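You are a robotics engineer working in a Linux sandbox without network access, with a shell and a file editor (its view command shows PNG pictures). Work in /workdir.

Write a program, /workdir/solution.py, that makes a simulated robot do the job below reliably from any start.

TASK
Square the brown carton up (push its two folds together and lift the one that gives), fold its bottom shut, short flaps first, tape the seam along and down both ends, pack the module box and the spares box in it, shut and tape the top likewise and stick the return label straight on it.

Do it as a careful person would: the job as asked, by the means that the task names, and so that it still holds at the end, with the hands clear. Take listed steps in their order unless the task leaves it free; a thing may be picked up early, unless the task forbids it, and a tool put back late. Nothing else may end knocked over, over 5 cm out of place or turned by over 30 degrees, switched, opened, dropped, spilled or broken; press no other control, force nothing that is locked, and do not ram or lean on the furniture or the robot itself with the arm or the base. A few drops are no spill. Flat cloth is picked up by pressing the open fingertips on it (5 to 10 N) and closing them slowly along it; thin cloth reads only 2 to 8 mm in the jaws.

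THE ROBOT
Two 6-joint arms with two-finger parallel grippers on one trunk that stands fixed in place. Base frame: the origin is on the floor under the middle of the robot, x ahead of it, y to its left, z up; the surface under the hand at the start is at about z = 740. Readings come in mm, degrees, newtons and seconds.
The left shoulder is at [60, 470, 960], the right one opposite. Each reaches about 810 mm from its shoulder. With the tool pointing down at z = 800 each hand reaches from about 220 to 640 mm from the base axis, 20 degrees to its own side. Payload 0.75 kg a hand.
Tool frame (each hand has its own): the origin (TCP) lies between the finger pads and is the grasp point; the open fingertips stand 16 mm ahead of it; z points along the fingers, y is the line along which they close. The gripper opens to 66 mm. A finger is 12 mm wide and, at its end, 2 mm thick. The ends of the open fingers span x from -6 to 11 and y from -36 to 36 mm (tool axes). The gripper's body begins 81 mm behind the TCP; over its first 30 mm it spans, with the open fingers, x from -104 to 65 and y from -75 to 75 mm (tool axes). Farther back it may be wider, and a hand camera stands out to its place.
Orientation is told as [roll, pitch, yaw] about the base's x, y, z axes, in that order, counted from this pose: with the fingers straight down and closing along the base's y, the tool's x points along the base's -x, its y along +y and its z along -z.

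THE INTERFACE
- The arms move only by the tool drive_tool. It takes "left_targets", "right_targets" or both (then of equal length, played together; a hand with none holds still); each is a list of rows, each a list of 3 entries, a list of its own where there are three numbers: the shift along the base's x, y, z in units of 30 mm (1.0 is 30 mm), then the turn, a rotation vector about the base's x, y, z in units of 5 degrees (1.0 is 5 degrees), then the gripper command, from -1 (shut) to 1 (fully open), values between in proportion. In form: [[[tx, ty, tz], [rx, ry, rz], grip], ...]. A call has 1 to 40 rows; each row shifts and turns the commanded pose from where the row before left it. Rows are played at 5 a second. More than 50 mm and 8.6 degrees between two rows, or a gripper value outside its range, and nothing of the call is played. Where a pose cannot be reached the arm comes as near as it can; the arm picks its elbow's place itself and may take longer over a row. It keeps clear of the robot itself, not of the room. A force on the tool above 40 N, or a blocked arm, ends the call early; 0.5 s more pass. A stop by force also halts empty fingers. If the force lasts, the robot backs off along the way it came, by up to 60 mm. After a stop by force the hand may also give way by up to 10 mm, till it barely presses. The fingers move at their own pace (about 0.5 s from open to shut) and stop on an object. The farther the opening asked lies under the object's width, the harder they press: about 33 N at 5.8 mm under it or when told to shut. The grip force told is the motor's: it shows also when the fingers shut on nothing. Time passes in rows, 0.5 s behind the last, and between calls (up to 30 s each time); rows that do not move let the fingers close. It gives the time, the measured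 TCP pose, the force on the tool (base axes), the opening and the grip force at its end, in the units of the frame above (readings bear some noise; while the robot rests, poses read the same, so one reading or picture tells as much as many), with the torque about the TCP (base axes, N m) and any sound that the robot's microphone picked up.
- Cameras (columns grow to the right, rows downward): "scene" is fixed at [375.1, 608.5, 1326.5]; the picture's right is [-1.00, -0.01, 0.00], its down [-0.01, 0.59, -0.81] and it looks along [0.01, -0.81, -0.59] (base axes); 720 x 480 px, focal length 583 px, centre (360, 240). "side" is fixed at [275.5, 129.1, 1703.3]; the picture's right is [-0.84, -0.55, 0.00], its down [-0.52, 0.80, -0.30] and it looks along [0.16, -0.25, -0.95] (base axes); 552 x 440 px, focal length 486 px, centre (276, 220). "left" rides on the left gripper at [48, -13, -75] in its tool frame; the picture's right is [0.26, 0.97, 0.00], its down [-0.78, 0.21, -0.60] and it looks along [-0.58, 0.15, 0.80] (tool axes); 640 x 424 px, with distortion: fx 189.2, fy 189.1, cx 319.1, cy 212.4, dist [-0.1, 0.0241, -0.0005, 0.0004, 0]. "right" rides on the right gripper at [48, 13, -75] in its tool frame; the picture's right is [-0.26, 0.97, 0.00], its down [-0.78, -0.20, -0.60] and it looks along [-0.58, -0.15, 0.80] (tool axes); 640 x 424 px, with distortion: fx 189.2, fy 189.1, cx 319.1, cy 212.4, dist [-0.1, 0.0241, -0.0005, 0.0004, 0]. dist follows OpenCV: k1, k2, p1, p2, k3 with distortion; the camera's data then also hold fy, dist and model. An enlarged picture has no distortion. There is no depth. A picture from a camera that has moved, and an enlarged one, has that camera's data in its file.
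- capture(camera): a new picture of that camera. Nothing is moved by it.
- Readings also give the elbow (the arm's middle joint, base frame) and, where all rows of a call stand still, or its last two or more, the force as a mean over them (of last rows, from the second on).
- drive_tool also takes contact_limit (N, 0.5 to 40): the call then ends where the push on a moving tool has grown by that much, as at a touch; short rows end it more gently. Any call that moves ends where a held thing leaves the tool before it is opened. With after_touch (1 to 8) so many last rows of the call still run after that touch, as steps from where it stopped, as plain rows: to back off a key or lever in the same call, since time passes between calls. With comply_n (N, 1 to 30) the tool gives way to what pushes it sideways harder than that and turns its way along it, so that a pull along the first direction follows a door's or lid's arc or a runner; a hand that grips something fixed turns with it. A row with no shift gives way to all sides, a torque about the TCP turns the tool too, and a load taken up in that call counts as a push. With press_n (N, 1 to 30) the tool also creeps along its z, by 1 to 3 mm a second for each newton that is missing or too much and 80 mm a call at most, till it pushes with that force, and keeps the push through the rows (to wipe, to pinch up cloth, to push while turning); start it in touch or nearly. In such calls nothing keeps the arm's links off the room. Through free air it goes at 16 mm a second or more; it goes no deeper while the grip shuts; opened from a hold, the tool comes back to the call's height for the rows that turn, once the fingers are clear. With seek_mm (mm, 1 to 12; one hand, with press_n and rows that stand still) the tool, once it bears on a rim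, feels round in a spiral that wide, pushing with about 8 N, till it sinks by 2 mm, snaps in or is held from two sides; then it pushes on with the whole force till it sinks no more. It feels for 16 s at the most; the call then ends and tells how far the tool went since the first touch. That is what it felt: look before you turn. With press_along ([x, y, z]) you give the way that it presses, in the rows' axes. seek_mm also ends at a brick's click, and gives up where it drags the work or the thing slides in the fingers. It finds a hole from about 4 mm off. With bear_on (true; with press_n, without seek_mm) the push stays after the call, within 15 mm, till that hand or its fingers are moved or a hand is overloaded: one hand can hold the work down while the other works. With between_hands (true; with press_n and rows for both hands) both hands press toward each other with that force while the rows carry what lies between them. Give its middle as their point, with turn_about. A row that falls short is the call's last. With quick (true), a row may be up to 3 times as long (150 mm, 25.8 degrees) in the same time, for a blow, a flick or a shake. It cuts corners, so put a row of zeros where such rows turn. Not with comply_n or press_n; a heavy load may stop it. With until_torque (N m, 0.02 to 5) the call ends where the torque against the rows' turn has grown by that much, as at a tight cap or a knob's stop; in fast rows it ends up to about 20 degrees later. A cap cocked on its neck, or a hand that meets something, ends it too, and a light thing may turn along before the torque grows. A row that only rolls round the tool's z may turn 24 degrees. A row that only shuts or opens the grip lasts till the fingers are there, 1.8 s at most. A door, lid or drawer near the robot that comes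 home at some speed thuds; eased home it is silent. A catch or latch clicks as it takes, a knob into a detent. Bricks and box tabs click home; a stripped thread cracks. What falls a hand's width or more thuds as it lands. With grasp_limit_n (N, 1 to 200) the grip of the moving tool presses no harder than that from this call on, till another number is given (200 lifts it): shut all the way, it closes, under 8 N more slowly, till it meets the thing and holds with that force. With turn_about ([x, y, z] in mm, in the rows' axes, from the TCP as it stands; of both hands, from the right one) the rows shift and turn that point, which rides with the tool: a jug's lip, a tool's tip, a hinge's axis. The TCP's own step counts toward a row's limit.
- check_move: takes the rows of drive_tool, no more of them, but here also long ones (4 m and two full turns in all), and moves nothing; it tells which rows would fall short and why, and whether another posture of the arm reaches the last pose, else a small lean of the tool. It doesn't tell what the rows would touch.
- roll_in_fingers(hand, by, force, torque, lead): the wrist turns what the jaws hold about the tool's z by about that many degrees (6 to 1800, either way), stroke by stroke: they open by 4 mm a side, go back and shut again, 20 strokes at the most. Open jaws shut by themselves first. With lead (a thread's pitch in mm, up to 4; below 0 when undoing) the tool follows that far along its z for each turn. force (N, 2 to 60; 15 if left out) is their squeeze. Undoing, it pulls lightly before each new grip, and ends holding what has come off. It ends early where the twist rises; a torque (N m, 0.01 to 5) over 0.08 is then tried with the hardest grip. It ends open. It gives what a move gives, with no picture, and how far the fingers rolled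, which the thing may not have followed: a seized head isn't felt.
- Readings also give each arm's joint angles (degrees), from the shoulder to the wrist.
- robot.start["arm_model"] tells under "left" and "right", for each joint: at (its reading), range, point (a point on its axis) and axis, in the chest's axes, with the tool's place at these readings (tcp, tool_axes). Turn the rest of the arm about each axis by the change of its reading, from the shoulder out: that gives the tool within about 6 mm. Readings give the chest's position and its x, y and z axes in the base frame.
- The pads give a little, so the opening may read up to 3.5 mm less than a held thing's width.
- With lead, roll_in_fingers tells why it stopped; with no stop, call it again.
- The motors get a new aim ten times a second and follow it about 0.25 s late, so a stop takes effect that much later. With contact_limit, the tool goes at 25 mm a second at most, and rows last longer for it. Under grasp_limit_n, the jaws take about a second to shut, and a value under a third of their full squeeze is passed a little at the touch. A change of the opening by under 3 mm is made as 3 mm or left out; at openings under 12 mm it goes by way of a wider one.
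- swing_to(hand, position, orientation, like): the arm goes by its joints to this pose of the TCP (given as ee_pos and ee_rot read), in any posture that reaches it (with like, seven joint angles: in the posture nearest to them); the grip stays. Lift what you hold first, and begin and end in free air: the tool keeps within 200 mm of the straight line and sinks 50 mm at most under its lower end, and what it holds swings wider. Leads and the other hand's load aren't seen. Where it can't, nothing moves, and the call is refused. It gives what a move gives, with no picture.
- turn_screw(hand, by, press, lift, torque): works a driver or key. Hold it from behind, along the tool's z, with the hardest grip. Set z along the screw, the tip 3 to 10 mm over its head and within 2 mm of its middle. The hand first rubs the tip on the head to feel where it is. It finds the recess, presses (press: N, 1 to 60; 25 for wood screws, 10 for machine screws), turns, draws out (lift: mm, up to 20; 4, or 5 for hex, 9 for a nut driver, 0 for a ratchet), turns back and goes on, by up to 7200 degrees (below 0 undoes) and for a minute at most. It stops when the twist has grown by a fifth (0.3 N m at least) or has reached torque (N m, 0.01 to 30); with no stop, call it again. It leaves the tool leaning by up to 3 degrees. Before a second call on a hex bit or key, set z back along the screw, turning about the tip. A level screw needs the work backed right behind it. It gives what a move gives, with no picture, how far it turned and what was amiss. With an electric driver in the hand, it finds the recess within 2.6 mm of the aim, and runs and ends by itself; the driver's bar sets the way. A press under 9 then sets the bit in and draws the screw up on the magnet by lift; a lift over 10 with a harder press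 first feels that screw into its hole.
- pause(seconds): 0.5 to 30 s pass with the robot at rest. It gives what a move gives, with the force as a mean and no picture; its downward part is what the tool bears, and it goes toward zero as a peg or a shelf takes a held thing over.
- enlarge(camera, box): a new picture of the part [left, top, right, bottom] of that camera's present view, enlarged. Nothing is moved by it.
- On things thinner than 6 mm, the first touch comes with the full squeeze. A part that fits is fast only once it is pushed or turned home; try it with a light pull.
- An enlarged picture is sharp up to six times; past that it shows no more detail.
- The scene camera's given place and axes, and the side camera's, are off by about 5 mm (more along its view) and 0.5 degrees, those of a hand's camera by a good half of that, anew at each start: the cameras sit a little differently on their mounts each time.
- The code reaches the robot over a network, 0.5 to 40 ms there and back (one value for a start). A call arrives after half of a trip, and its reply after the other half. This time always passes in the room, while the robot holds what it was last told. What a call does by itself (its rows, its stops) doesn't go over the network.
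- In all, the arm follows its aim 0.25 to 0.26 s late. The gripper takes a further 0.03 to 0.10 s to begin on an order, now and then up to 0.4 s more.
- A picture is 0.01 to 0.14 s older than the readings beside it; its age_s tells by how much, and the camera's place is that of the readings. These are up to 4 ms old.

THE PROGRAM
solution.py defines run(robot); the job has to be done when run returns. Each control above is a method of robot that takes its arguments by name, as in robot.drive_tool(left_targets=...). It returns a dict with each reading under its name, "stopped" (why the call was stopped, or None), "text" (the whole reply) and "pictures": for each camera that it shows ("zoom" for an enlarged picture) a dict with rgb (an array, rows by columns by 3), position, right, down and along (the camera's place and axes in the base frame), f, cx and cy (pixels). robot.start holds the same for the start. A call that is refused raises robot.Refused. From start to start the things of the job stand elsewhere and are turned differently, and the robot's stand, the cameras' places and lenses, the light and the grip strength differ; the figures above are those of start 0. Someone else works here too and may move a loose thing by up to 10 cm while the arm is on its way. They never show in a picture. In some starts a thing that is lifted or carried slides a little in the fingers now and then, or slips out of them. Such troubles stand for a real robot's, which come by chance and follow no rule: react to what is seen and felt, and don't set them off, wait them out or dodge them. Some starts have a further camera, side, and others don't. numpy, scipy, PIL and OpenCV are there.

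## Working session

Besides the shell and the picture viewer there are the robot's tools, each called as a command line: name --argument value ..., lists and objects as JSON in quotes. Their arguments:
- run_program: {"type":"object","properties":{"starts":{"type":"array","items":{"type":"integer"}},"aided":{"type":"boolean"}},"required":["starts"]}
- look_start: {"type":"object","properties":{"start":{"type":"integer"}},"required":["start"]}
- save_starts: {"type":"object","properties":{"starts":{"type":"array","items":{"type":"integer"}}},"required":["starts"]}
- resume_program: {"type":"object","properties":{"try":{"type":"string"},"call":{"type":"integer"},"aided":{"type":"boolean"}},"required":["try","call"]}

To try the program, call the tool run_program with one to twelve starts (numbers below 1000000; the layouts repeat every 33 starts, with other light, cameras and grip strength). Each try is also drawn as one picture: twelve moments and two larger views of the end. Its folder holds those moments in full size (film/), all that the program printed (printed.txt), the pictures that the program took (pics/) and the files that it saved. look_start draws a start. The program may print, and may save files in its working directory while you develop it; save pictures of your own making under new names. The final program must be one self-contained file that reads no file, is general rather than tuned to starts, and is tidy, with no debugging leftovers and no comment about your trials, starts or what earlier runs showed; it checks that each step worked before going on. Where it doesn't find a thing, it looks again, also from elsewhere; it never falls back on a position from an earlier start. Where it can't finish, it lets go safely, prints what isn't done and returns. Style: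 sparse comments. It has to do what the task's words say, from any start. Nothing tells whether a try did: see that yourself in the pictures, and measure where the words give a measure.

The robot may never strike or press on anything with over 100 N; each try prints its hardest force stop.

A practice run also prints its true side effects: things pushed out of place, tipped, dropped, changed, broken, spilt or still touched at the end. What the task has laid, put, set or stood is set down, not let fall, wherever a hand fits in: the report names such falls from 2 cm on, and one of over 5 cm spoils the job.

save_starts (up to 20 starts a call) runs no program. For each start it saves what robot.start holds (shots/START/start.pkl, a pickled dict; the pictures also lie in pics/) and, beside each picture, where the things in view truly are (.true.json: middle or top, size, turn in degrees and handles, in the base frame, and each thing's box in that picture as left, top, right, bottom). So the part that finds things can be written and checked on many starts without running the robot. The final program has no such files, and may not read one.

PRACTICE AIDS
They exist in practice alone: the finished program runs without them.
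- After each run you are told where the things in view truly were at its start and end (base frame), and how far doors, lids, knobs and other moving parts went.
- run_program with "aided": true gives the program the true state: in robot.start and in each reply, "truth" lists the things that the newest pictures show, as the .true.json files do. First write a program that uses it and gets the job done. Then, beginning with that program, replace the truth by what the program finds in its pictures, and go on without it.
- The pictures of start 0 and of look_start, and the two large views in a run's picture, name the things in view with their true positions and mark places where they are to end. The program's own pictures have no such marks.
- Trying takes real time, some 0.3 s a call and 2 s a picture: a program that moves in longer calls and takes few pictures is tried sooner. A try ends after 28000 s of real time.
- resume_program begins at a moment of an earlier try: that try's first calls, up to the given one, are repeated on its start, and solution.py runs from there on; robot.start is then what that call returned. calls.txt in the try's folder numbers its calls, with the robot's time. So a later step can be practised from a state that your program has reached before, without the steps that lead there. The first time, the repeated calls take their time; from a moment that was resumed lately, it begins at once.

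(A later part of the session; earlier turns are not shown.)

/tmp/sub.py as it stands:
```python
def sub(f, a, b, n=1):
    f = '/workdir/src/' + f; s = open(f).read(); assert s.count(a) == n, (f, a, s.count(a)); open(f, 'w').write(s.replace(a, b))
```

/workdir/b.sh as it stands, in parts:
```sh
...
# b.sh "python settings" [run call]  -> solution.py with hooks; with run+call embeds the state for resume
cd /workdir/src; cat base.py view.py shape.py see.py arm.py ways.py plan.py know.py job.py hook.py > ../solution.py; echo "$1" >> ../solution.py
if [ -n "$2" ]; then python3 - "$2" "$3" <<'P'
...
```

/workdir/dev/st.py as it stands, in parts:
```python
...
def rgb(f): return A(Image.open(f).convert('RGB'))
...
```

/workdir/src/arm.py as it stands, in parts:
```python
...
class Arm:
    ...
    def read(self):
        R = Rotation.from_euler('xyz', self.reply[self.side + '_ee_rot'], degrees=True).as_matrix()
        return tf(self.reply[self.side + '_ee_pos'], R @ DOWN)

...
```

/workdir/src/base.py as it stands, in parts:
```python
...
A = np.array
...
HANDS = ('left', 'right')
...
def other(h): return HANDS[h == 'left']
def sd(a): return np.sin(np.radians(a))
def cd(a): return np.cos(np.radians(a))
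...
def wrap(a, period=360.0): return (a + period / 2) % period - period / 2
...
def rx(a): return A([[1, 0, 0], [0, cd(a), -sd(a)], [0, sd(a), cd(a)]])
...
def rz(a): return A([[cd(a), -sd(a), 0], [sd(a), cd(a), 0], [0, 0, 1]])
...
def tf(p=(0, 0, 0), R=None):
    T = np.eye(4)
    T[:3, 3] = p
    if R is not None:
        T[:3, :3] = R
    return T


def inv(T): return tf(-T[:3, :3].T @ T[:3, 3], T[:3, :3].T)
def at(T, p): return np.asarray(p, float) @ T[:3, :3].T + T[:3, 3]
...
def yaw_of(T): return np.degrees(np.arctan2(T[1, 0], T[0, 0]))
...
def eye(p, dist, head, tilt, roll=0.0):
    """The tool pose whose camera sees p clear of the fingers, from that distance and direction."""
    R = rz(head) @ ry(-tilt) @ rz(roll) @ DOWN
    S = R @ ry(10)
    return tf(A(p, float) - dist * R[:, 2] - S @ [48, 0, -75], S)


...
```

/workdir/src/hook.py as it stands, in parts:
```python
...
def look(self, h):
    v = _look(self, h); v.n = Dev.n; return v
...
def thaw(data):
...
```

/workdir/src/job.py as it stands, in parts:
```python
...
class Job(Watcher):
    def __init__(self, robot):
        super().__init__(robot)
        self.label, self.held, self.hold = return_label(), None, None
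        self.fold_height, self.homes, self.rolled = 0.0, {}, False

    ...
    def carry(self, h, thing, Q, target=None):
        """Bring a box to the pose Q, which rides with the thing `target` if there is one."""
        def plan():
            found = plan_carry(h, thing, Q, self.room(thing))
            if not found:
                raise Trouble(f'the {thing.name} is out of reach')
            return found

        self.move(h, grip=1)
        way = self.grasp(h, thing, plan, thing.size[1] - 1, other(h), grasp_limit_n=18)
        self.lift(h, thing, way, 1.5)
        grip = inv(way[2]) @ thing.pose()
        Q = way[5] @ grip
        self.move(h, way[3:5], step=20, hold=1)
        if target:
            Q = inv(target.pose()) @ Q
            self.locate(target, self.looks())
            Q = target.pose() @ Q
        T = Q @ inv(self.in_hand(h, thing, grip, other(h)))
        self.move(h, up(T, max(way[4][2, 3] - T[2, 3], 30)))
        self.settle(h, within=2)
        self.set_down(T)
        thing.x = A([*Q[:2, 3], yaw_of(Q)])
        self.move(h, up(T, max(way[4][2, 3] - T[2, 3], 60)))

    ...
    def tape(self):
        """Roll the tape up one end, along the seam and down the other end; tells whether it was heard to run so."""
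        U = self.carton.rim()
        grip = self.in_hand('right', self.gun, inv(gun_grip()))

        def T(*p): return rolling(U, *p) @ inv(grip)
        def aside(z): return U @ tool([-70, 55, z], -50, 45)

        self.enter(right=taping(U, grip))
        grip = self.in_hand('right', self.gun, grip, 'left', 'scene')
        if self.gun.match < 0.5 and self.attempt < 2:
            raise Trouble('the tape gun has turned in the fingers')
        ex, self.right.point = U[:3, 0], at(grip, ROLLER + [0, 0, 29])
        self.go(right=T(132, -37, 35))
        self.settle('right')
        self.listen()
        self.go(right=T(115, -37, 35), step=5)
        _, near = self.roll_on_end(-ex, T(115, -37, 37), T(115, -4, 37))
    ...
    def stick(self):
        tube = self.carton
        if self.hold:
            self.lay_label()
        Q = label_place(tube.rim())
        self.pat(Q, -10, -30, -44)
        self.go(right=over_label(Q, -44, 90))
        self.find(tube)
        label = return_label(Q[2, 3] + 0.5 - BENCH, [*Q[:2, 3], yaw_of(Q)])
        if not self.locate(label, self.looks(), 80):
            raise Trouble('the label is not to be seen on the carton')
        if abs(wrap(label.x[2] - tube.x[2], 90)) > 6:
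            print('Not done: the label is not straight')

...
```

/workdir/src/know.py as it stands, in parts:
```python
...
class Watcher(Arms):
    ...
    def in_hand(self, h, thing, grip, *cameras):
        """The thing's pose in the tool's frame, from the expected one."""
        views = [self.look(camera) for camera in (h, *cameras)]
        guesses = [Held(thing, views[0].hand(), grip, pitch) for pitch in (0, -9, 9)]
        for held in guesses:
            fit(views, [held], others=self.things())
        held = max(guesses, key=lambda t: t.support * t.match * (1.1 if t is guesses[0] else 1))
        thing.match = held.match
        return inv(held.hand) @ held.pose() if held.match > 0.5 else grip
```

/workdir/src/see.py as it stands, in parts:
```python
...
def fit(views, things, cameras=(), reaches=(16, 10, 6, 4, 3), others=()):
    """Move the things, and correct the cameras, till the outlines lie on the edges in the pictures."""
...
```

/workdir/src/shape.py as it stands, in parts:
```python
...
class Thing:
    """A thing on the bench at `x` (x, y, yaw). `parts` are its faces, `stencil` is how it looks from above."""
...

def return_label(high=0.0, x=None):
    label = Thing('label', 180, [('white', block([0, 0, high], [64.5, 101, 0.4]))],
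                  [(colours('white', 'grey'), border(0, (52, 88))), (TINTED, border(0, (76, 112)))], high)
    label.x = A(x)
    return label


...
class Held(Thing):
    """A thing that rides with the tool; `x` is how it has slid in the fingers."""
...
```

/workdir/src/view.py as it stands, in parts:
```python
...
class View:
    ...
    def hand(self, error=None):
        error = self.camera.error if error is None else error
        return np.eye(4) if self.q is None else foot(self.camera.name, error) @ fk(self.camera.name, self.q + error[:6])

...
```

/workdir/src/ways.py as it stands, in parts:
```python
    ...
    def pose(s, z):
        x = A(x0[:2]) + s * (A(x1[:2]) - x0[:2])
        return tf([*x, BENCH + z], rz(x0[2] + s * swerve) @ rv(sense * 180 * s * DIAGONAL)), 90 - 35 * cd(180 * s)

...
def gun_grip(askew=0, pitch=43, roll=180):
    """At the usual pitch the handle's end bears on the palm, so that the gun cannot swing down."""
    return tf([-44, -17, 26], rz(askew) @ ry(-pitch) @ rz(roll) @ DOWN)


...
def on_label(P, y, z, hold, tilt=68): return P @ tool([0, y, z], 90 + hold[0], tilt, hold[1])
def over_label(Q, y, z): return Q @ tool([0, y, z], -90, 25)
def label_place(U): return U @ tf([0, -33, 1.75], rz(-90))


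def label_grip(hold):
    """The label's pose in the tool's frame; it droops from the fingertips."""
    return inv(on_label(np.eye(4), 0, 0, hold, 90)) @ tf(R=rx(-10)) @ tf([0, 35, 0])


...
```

```bash
cd /workdir; cat > /tmp/lab1.py <<'E'
exec(open('/workdir/dev/st.py').read())
data = thaw(open('/tmp/lab.pkl', 'rb').read())
class Sheet(Thing):
    def __init__(self, pinch, sigma, droop=2, bend=14):
        self.pinch = pinch
        super().__init__('label', 180, [('white', np.zeros((5, 4, 3)))])
        self.x, self.sigma = A([0, 0, 0, 0, 0, droop, bend, 0.0]), A(sigma)
    def faces(self, x):
        s = np.linspace(-15.5, 85.5, 6)
        a = x[5] + x[6] * (1 - (1 - (s[1:] + s[:-1]).clip(0) / 171)**3)
        y, z = s[0] + np.r_[0, np.cumsum(20.2 * cd(a))], 15.5 * sd(a[0]) - np.r_[0, np.cumsum(20.2 * sd(a))]
        rows = A([[[0, yy, zz] + 32.25 * side * A([cd(t), 0, sd(t)]) for side in (-1, 1)] for yy, zz, t in zip(y, z, x[4] + x[7] * s.clip(0) / 85)])
        return at(self.pinch @ tf(x[:3], rz(x[3])), np.stack([rows[:-1, 0], rows[:-1, 1], rows[1:, 1], rows[1:, 0]], 1))
def yaw_err(T, t): return wrap(yaw_of(T) - t['yaw'], 180)
if __name__ == '__main__':
  rows = []
  for d in data:
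    for v, f in zip(d['views'], d['files']): v.rgb = rgb(f)
    V = d['views']; hand = V[0].hand(); grip = label_grip(d['hold']); lab = return_label()
    gs = [Held(lab, hand, grip, p) for p in (0, -9, 9)]
    for g in gs: fit(V, [g], others=d['others'])
    g = max(gs, key=lambda t: t.support * t.match * (1.1 if t is gs[0] else 1))
    pinch = hand @ inv(on_label(np.eye(4), 0, 0, d['hold'], 90))
    out = [yaw_err(hand @ grip, d['true']), yaw_err(g.pose(), d['true']), g.match]
    s = Sheet(pinch, [4, 4, 3, 6, 3, 6, 10, 5.]); fit(V, [s], others=d['others'])
    F = s.faces(s.x); mid = F[2, 1] - F[2, 0]
    out += [wrap(np.degrees(np.arctan2(mid[1], mid[0])) - d['true']['yaw'], 180), s.match]
    print(d['run'], d['hold'], A(out).round(1).tolist(), s.x.round(0), s.support); rows.append(out)
    for v in V: v.rgb = v.sorted = None
  R = A(rows); print('rms', np.sqrt((R**2).mean(0)).round(2).tolist())
E
python3 /tmp/lab1.py
```

```text
122_start22 (0, -90) [-0.5, 0.9, 0.6, -0.9, 0.5] [-2. -1.  0. -0. -0.  1. 13.  1.] 33
122_start47 (0, -90) [0.2, -0.1, 0.6, 1.1, 0.4] [ 0.  1.  1.  2. -1.  0. 14. -1.] 63
122_start48 (10, -90) [-1.0, -0.7, 0.4, 1.8, 0.3] [ 1.  5. -2.  3. -1.  2. 14.  0.] 46
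122_start53 (0, -90) [-0.1, 0.8, 0.5, 0.4, 0.4] [-2.  1.  1.  1. -0.  1. 13.  0.] 49
126_start23 (0, -90) [0.2, -0.5, 0.7, 2.5, 0.4] [ 2.  2.  2.  3. -2.  2. 13. -0.] 49
126_start26 (0, -90) [0.3, 0.9, 0.5, 0.7, 0.3] [ 1.  1.  1.  1. -1. -0. 14. -0.] 41
126_start29 (0, -90) [0.0, -0.2, 0.6, 3.9, 0.2] [ 2.  6.  2.  4. -0.  4. 10.  3.] 18
126_start30 (0, -90) [-1.0, -0.4, 0.5, -0.9, 0.4] [-1. -1.  1.  0.  0. -1. 15. -0.] 53
126_start31 (0, 90) [0.1, 0.3, 0.6, -0.6, 0.7] [-1. -1.  1. -0. -1. -4. 17. -0.] 115
126_start32 (0, -90) [0.0, 0.6, 0.5, 1.6, 0.5] [ 1.  1. -1.  2. -0.  0. 14. -0.] 45
127_start33 (0, -90) [-0.0, -0.4, 0.6, -0.1, 0.5] [ 1. -0.  1.  0. -1. -0. 12.  1.] 73
127_start34 (0, -90) [-0.0, 0.4, 0.6, -0.9, 0.4] [ 1. -3.  2. -1. -0. -1. 12. -1.] 50
127_start35 (0, -90) [-0.1, -0.5, 0.6, -0.7, 0.5] [-1. -2.  3. -0. -1. -2. 14.  0.] 86
127_start36 (0, -90) [0.4, 0.9, 0.5, 0.7, 0.4] [ 2. -1.  0.  1. -1. -0. 11. -0.] 56
127_start81 (10, -90) [-1.4, -0.7, 0.5, 0.1, 0.4] [ 0.  4. -3.  2. -1.  0. 13. -1.] 48
127_start83 (0, 90) [-0.1, 2.2, 0.7, -0.3, 0.7] [ 0.  2.  0. -0.  1. -4. 19. -1.] 90
127_start84 (10, -90) [-0.4, 0.0, 0.6, -0.0, 0.4] [ 1. -0. -1.  1. -0. -1. 14. -1.] 58
131_start38 (0, 90) [0.2, 1.0, 0.7, 0.1, 0.6] [-0. -2.  0. -0. -0. -0. 13. -1.] 65
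131_start41 (-10, 90) [0.8, 2.6, 0.4, -1.0, 0.4] [-0.  0. -1. -2.  1. -3. 14. -2.] 43
131_start49 (0, -90) [0.4, 1.5, 0.5, 2.8, 0.4] [ 1.  5.  1.  3. -0.  2. 14. -2.] 59
131_start52 (0, -90) [-0.4, -0.8, 0.5, -0.4, 0.5] [-3. -1.  1.  1. -1. -1. 13.  0.] 72
131_start57 (0, -90) [-0.3, -1.0, 0.7, -0.5, 0.5] [ 1.  1.  1. -0.  0. -0. 13. -1.] 45
131_start69 (0, -90) [0.2, 0.0, 0.6, 0.3, 0.3] [ 1.  2. -0.  1. -1.  0. 12. -1.] 18
132_start44 (0, -90) [0.3, 1.4, 0.3, 1.8, 0.2] [ 0.  1.  0.  2. -1.  1. 13. -1.] 20
133_start51 (0, -90) [0.7, 0.4, 0.6, 1.3, 0.5] [ 4.  2.  1.  1. -1.  2. 12.  2.] 70
133_start60 (0, -90) [-0.4, -0.0, 0.6, 2.7, 0.4] [ 1.  2.  2.  4. -0.  2. 13. -1.] 45
133_start61 (0, -90) [0.7, 1.6, 0.5, 0.5, 0.4] [ 3. -2.  3.  0. -1.  0. 11.  0.] 61
133_start72 (0, -90) [-0.4, -0.1, 0.6, 1.3, 0.5] [-1.  1.  2.  1.  1.  3. 12.  1.] 23
133_start77 (0, -90) [-0.3, 0.6, 0.5, -0.0, 0.4] [-2. -1.  0.  1. -1.  1. 11.  1.] 40
139_start143 (0, -90) [-0.2, 1.7, 0.5, 0.9, 0.3] [ 1.  1.  2.  1. -0.  4. 15. -0.] 16
139_start144 (0, -90) [0.4, 0.4, 0.6, 1.8, 0.4] [ 0. -0. -1.  2. -1.  0. 12. -1.] 23
139_start151 (0, -90) [-0.1, 0.2, 0.7, -0.5, 0.5] [-0. -1.  0. -0. -1.  0. 11. -1.] 46
139_start156 (0, -90) [-0.6, 0.4, 0.5, 1.6, 0.5] [-1.  4.  1.  3. -1.  1. 13. -1.] 74
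139_start157 (20, -90) [-1.8, -0.9, 0.6, -1.3, 0.6] [-1. -1.  1. -0.  3.  1. 11. -3.] 112
139_start160 (0, -90) [0.2, -0.7, 0.6, 0.3, 0.5] [ 1. -2.  1.  1. -1.  0. 12. -0.] 97
142_start140 (-10, 90) [0.9, 1.2, 0.6, -1.3, 0.7] [-4.  0.  2. -2. -0. -2. 14. -1.] 95
142_start145 (0, -90) [-0.5, 0.0, 0.4, -0.2, 0.3] [-4.  3.  1.  0. -0. -1. 14. -1.] 40
142_start147 (10, -90) [-2.7, -0.3, 0.4, -0.2, 0.4] [-0.  0. -3.  3. -1. -1. 13. -1.] 52
142_start150 (0, -90) [0.0, -0.2, 0.5, -0.6, 0.5] [-0. -2.  1. -1. -1.  2. 14.  0.] 39
142_start160 (0, -90) [0.1, -0.6, 0.6, 1.2, 0.4] [ 1. -1.  2.  2. -1.  0. 13. -0.] 83
rms [0.7, 0.92, 0.56, 1.31, 0.45]
```

```bash
cd /workdir; nproc; cat > /tmp/lab2.py <<'E'
__name__ = 'x'; exec(open('/tmp/lab1.py').read())
from multiprocessing import Pool
VAR = [('all loose', slice(0,3), [4, 4, 3, 6, 3, 6, 10, 5.]), ('rs loose', slice(1,3), [4, 4, 3, 6, 3, 6, 10, 5.]), ('rs tight', slice(1,3), [3, 1.5, 1.5, 6, 1, 3, 5, 2.]),
       ('r tight', slice(1,2), [3, 1.5, 1.5, 6, 1, 3, 5, 2.]), ('all tight', slice(0,3), [3, 1.5, 1.5, 6, 1, 3, 5, 2.]), ('s tight', slice(2,3), [3, 1.5, 1.5, 6, 1, 3, 5, 2.])]
def one(i):
    d = data[i]
    for v, f in zip(d['views'], d['files']): v.rgb = rgb(f)
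    V = d['views']; pinch = V[0].hand() @ inv(on_label(np.eye(4), 0, 0, d['hold'], 90)); out = []
    for name, sl, sig in VAR:
        for off in (0, 8):
            s = Sheet(pinch @ tf(R=rz(off)), sig, 0, 13); fit(V[sl], [s], others=d['others']); F = s.faces(s.x); mid = F[2, 1] - F[2, 0]
            out.append([wrap(np.degrees(np.arctan2(mid[1], mid[0])) - d['true']['yaw'], 180), s.match])
    return out
R = A([one(i) for i in range(len(data))])
for k, (name, *_) in enumerate(VAR):
    for o in (0, 1):
        e = R[:, 2 * k + o, 0]; print(name, o, f'mean {e.mean():.2f} rms {np.sqrt((e**2).mean()):.2f} max {np.abs(e).max():.1f} match {R[:, 2*k+o, 1].mean():.2f} min {R[:, 2*k+o, 1].min():.2f}')
E
python3 /tmp/lab2.py
```

```text
2
all loose 0 mean 0.30 rms 1.01 max 2.5 match 0.45 min 0.19
all loose 1 mean 1.87 rms 2.65 max 6.8 match 0.42 min 0.16
rs loose 0 mean 0.31 rms 1.25 max 4.0 match 0.64 min 0.35
rs loose 1 mean 1.47 rms 2.39 max 6.6 match 0.66 min 0.49
rs tight 0 mean -0.23 rms 0.77 max 1.8 match 0.66 min 0.33
rs tight 1 mean 0.30 rms 0.83 max 2.3 match 0.66 min 0.44
r tight 0 mean 0.30 rms 0.98 max 2.6 match 0.59 min 0.42
r tight 1 mean 1.62 rms 2.29 max 6.7 match 0.57 min 0.41
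all tight 0 mean 0.14 rms 0.80 max 2.0 match 0.44 min 0.17
all tight 1 mean 0.71 rms 1.18 max 3.1 match 0.45 min 0.27
s tight 0 mean 0.13 rms 0.50 max 1.2 match 0.60 min 0.00
s tight 1 mean 2.41 rms 3.50 max 8.3 match 0.58 min 0.00
```

```bash
cd /workdir; cat > /tmp/lab3.py <<'E'
__name__ = 'x'; exec(open('/tmp/lab1.py').read())
def hanging(bend=13):
    y = np.linspace(-15.5, 85.5, 6); z = -0.0013 * bend / 13 * y.clip(0)**2 * 1.5
    z = A([0, 0, -1.7, -5.3, -9.7, -14.2]) * bend / 13
    P = np.stack([np.column_stack([0 * y + x, y, z]) for x in (-32.25, 32.25)], 1)
    return Thing('label', 180, [('white', np.concatenate([P[:-1], P[1:, ::-1]], 1))])
print(Sheet(np.eye(4), [1]*8, 0, 13).faces(A([0,0,0,0,0,0,13,0.]))[:, 3].round(1))
VAR = [('held', [5, 1, 5, 1, 6, 1.]), ('t1', [3, 1.5, 1.5, 3, 6, 1.]), ('t2', [3, 1.5, 2.5, 4, 6, 1.]), ('t3', [5, 1, 5, 3, 6, 1.])]
def one(i):
    d = data[i]
    for v, f in zip(d['views'], d['files']): v.rgb = rgb(f)
    V = d['views']; hand = V[0].hand(); grip = inv(on_label(np.eye(4), 0, 0, d['hold'], 90)); out = []
    for name, sig in VAR:
        for off in (0, 8, -14):
            gs = [Held(hanging(), hand, grip @ tf(R=rz(off)), p) for p in (0, -9, 9)]
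            for g in gs: g.sigma = A(sig); fit(V[1:], [g], others=d['others'])
            g = max(gs, key=lambda t: t.support * t.match * (1.1 if t is gs[0] else 1))
            out.append([yaw_err(g.pose(), d['true']), g.match])
    for v in V: v.rgb = v.sorted = None
    return out
R = A([one(i) for i in range(len(data))])
for k, (name, *_) in enumerate(VAR):
    for o in (0, 1, 2):
        e = R[:, 3 * k + o, 0]; m = R[:, 3*k+o, 1]; print(name, o, f'mean {e.mean():.2f} rms {np.sqrt((e**2).mean()):.2f} max {np.abs(e).max():.1f} match {m.mean():.2f} min {m.min():.2f} n<.5 {(m<.5).sum()}')
E
python3 /tmp/lab3.py
```

```text
[[-32.2   4.7   0. ]
 [-32.2  24.8  -2. ]
 [-32.2  44.7  -5.6]
 [-32.2  64.4 -10. ]
 [-32.2  84.1 -14.5]]
held 0 mean -0.16 rms 0.53 max 1.2 match 0.73 min 0.50 n<.5 0
held 1 mean 0.31 rms 0.62 max 1.6 match 0.73 min 0.48 n<.5 1
held 2 mean -1.04 rms 1.25 max 2.6 match 0.73 min 0.49 n<.5 1
t1 0 mean -0.12 rms 0.59 max 1.5 match 0.73 min 0.51 n<.5 0
t1 1 mean 0.58 rms 0.82 max 2.2 match 0.73 min 0.48 n<.5 2
t1 2 mean -1.65 rms 1.84 max 4.0 match 0.73 min 0.46 n<.5 2
t2 0 mean -0.13 rms 0.61 max 1.5 match 0.73 min 0.48 n<.5 1
t2 1 mean 0.61 rms 0.88 max 2.1 match 0.73 min 0.48 n<.5 1
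t2 2 mean -1.59 rms 1.80 max 4.1 match 0.73 min 0.49 n<.5 1
t3 0 mean -0.20 rms 0.79 max 2.3 match 0.73 min 0.49 n<.5 1
t3 1 mean 0.50 rms 1.16 max 3.4 match 0.73 min 0.50 n<.5 0
t3 2 mean -1.28 rms 1.54 max 3.2 match 0.73 min 0.49 n<.5 1
```

```bash
cd /workdir/src; PYTHONPATH=/tmp python3 - <<'E'
from sub import sub
sub('shape.py', """def return_label(high=0.0, x=None):
""", """def held_label():
    \"\"\"It droops from the fingertips, which are at its origin.\"\"\"
    y, z = np.linspace(-15.5, 85.5, 6), [0, 0, -1.7, -5.3, -9.7, -14.2]
    P = np.stack([np.column_stack([0 * y + x, y, z]) for x in (-32.25, 32.25)], 1)
    return Thing('label', 180, [('white', np.concatenate([P[:-1], P[1:, ::-1]], 1))])


def stuck_label(high, x):
""")
sub('ways.py', """def label_place(U): return U @ tf([0, -33, 1.75], rz(-90))


def label_grip(hold):
    \"\"\"The label's pose in the tool's frame; it droops from the fingertips.\"\"\"
    return inv(on_label(np.eye(4), 0, 0, hold, 90)) @ tf(R=rx(-10)) @ tf([0, 35, 0])
""", """def label_place(U): return U @ tf([0, -33, 1.75], rz(-90))
def label_grip(hold): return inv(on_label(np.eye(4), 0, 0, hold, 90))
""")
sub('know.py', """        \"\"\"The thing's pose in the tool's frame, from the expected one.\"\"\"
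        views = [self.look(camera) for camera in (h, *cameras)]
        guesses = [Held(thing, views[0].hand(), grip, pitch) for pitch in (0, -9, 9)]
""", """        \"\"\"The thing's pose in the tool's frame as these cameras see it, from the expected one.\"\"\"
        views = [self.look(camera) for camera in cameras]
        guesses = [Held(thing, self.arm[h].pose(), grip, pitch) for pitch in (0, -9, 9)]
""")
sub('job.py', "self.in_hand(h, thing, grip, other(h))", "self.in_hand(h, thing, grip, *HANDS)")
sub('job.py', "self.in_hand('right', self.gun, inv(gun_grip()))", "self.in_hand('right', self.gun, inv(gun_grip()), 'right')")
sub('job.py', "self.in_hand('right', self.gun, grip, 'left', 'scene')", "self.in_hand('right', self.gun, grip, *HANDS, 'scene')")
sub('job.py', "= return_label(), None, None", "= held_label(), None, None")
sub('job.py', "label = return_label(Q[2, 3]", "label = stuck_label(Q[2, 3]")
E
grep -n "return_label\|\.hand(" *.py ../dev/dry2.py; sed -i 's/return_label()/held_label()/' ../dev/dry2.py; grep -n "def stuck_label" -A6 shape.py; cat ../dev/dry2.py | head -50
```

```text
view.py:61:        return self.hand(error) @ nudge(self.mount, error[12:])
../dev/dry2.py:32:    j.label, j.held, j.hold, j.attempt, j.heard, j.fold_height, j.homes, j.rolled = return_label(), None, None, 0, "", 0, {}, False
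96:def stuck_label(high, x):
97-    label = Thing('label', 180, [('white', block([0, 0, high], [64.5, 101, 0.4]))],
98-                  [(colours('white', 'grey'), border(0, (52, 88))), (TINTED, border(0, (76, 112)))], high)
99-    label.x = A(x)
100-    return label
101-
102-
# dry run of the steps from a saved state: reach, limits and plain errors only
exec(open('/workdir/dev/sv.py').read())
tape_shows = lambda *a: True
Arms.listen = lambda self: 'rip' * 7
Arms.call = lambda self, name, **k: (setattr(Dev, 'n', Dev.n + 1), name == 'swing_to' and print('  hop', k['hand'], A(k['position']).round()), dict(stopped=None, text='', heard='rip, rip'))[2]
Arms.look = lambda self, h: type("V", (), dict(shows=lambda s, P: np.zeros((1, 1, 10))))()
Arm.joints = lambda self: self.q - self.offset
Arm.force = lambda self: [0, 0, 0]
Arms.feel = lambda self, h: BENCH + 1.5
def width(self):
    names = [f.name for f in traceback.extract_stack()]
    if self.grip > -1: return 33 * (1 + self.grip)
    return 49 if 'carry' in names else 21 if 'grasp' in names or 'put_back' in names else 2.5
Arm.width = width
def loc(self, t, views, within=0): t.match, t.score = 1, 100; return True
Watcher.locate = loc; Watcher.likeliest = _likeliest
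Watcher.in_hand = lambda self, h, t, g, *c: (setattr(t, "match", 1), g)[1]
_drag = Job.drag
def drag(self, x): print('  drag', x); _drag(self, x)
Job.drag = drag
_carry = Job.carry
def carry(self, h, thing, Q, target=None): print('  carry', h, thing.name, Q[:2, 3].round()); _carry(self, h, thing, Q, target)
Job.carry = carry
_travel = Arms.travel
def travel(self, paths):
    g = self.apart(**paths)
    if g < 0: print('  gap', int(g), list(paths), 'now', int(self.apart()), [f.name for f in traceback.extract_stack()][-5:-2])
    _travel(self, paths)
Arms.travel = travel
say = lambda *a: None; keep = lambda j: None
def dry(j, first=1, last=99):
    j.label, j.held, j.hold, j.attempt, j.heard, j.fold_height, j.homes, j.rolled = held_label(), None, None, 0, "", 0, {}, False
    if not isinstance(j.carton, Tube): j.carton.state = 'flat'
    Dev.n = 0
    for i, (what, step) in list(enumerate(j.steps()))[first:last + 1]:
        try: step()
        except Trouble as why: print('  TROUBLE', i, why, ' '.join(f'{f.name}:{f.lineno}' for f in traceback.extract_tb(why.__traceback__)[1:])); return
    print('  ok', Dev.n)
if __name__ == '__main__':
    for r in sys.argv[1:]:
        print(r); t0 = time.time()
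        if r.isdigit():
            j = state('096_start0', 26); X, _, j.front, j.unknown = pickle.load(open(f'/tmp/cal{r}.pkl', 'rb')); j.unknown[:, GRID[0, :, 1] < -500] = 0
            for th, x in zip(j.things(), X): th.x = x
        else: j = state(r, sorted(pickle.loads(s)[0] for s in pickle.load(open(rundir(r) + '/log.pkl', 'rb'))[1].values())[1])
        try: j2, V = survey_views(r); j.front, j.unknown = heights(V, j2.things())
        except Exception as e: print('  old map')
        j.away = []; j.attempt = 0; j.station = plan_station(j.room(j.carton, *j.boxes), j.front); print('  station', j.station); dry(j)
```

```bash
cd /workdir; (python3 dev/dry2.py 127_start83 | grep -v hop | tail -2) ; src/build.sh base.py view.py shape.py see.py arm.py ways.py plan.py know.py job.py; cp solution.py keep/final_v2.py
```

```text
  carry right spares box [415. -90.]
  ok 410
```

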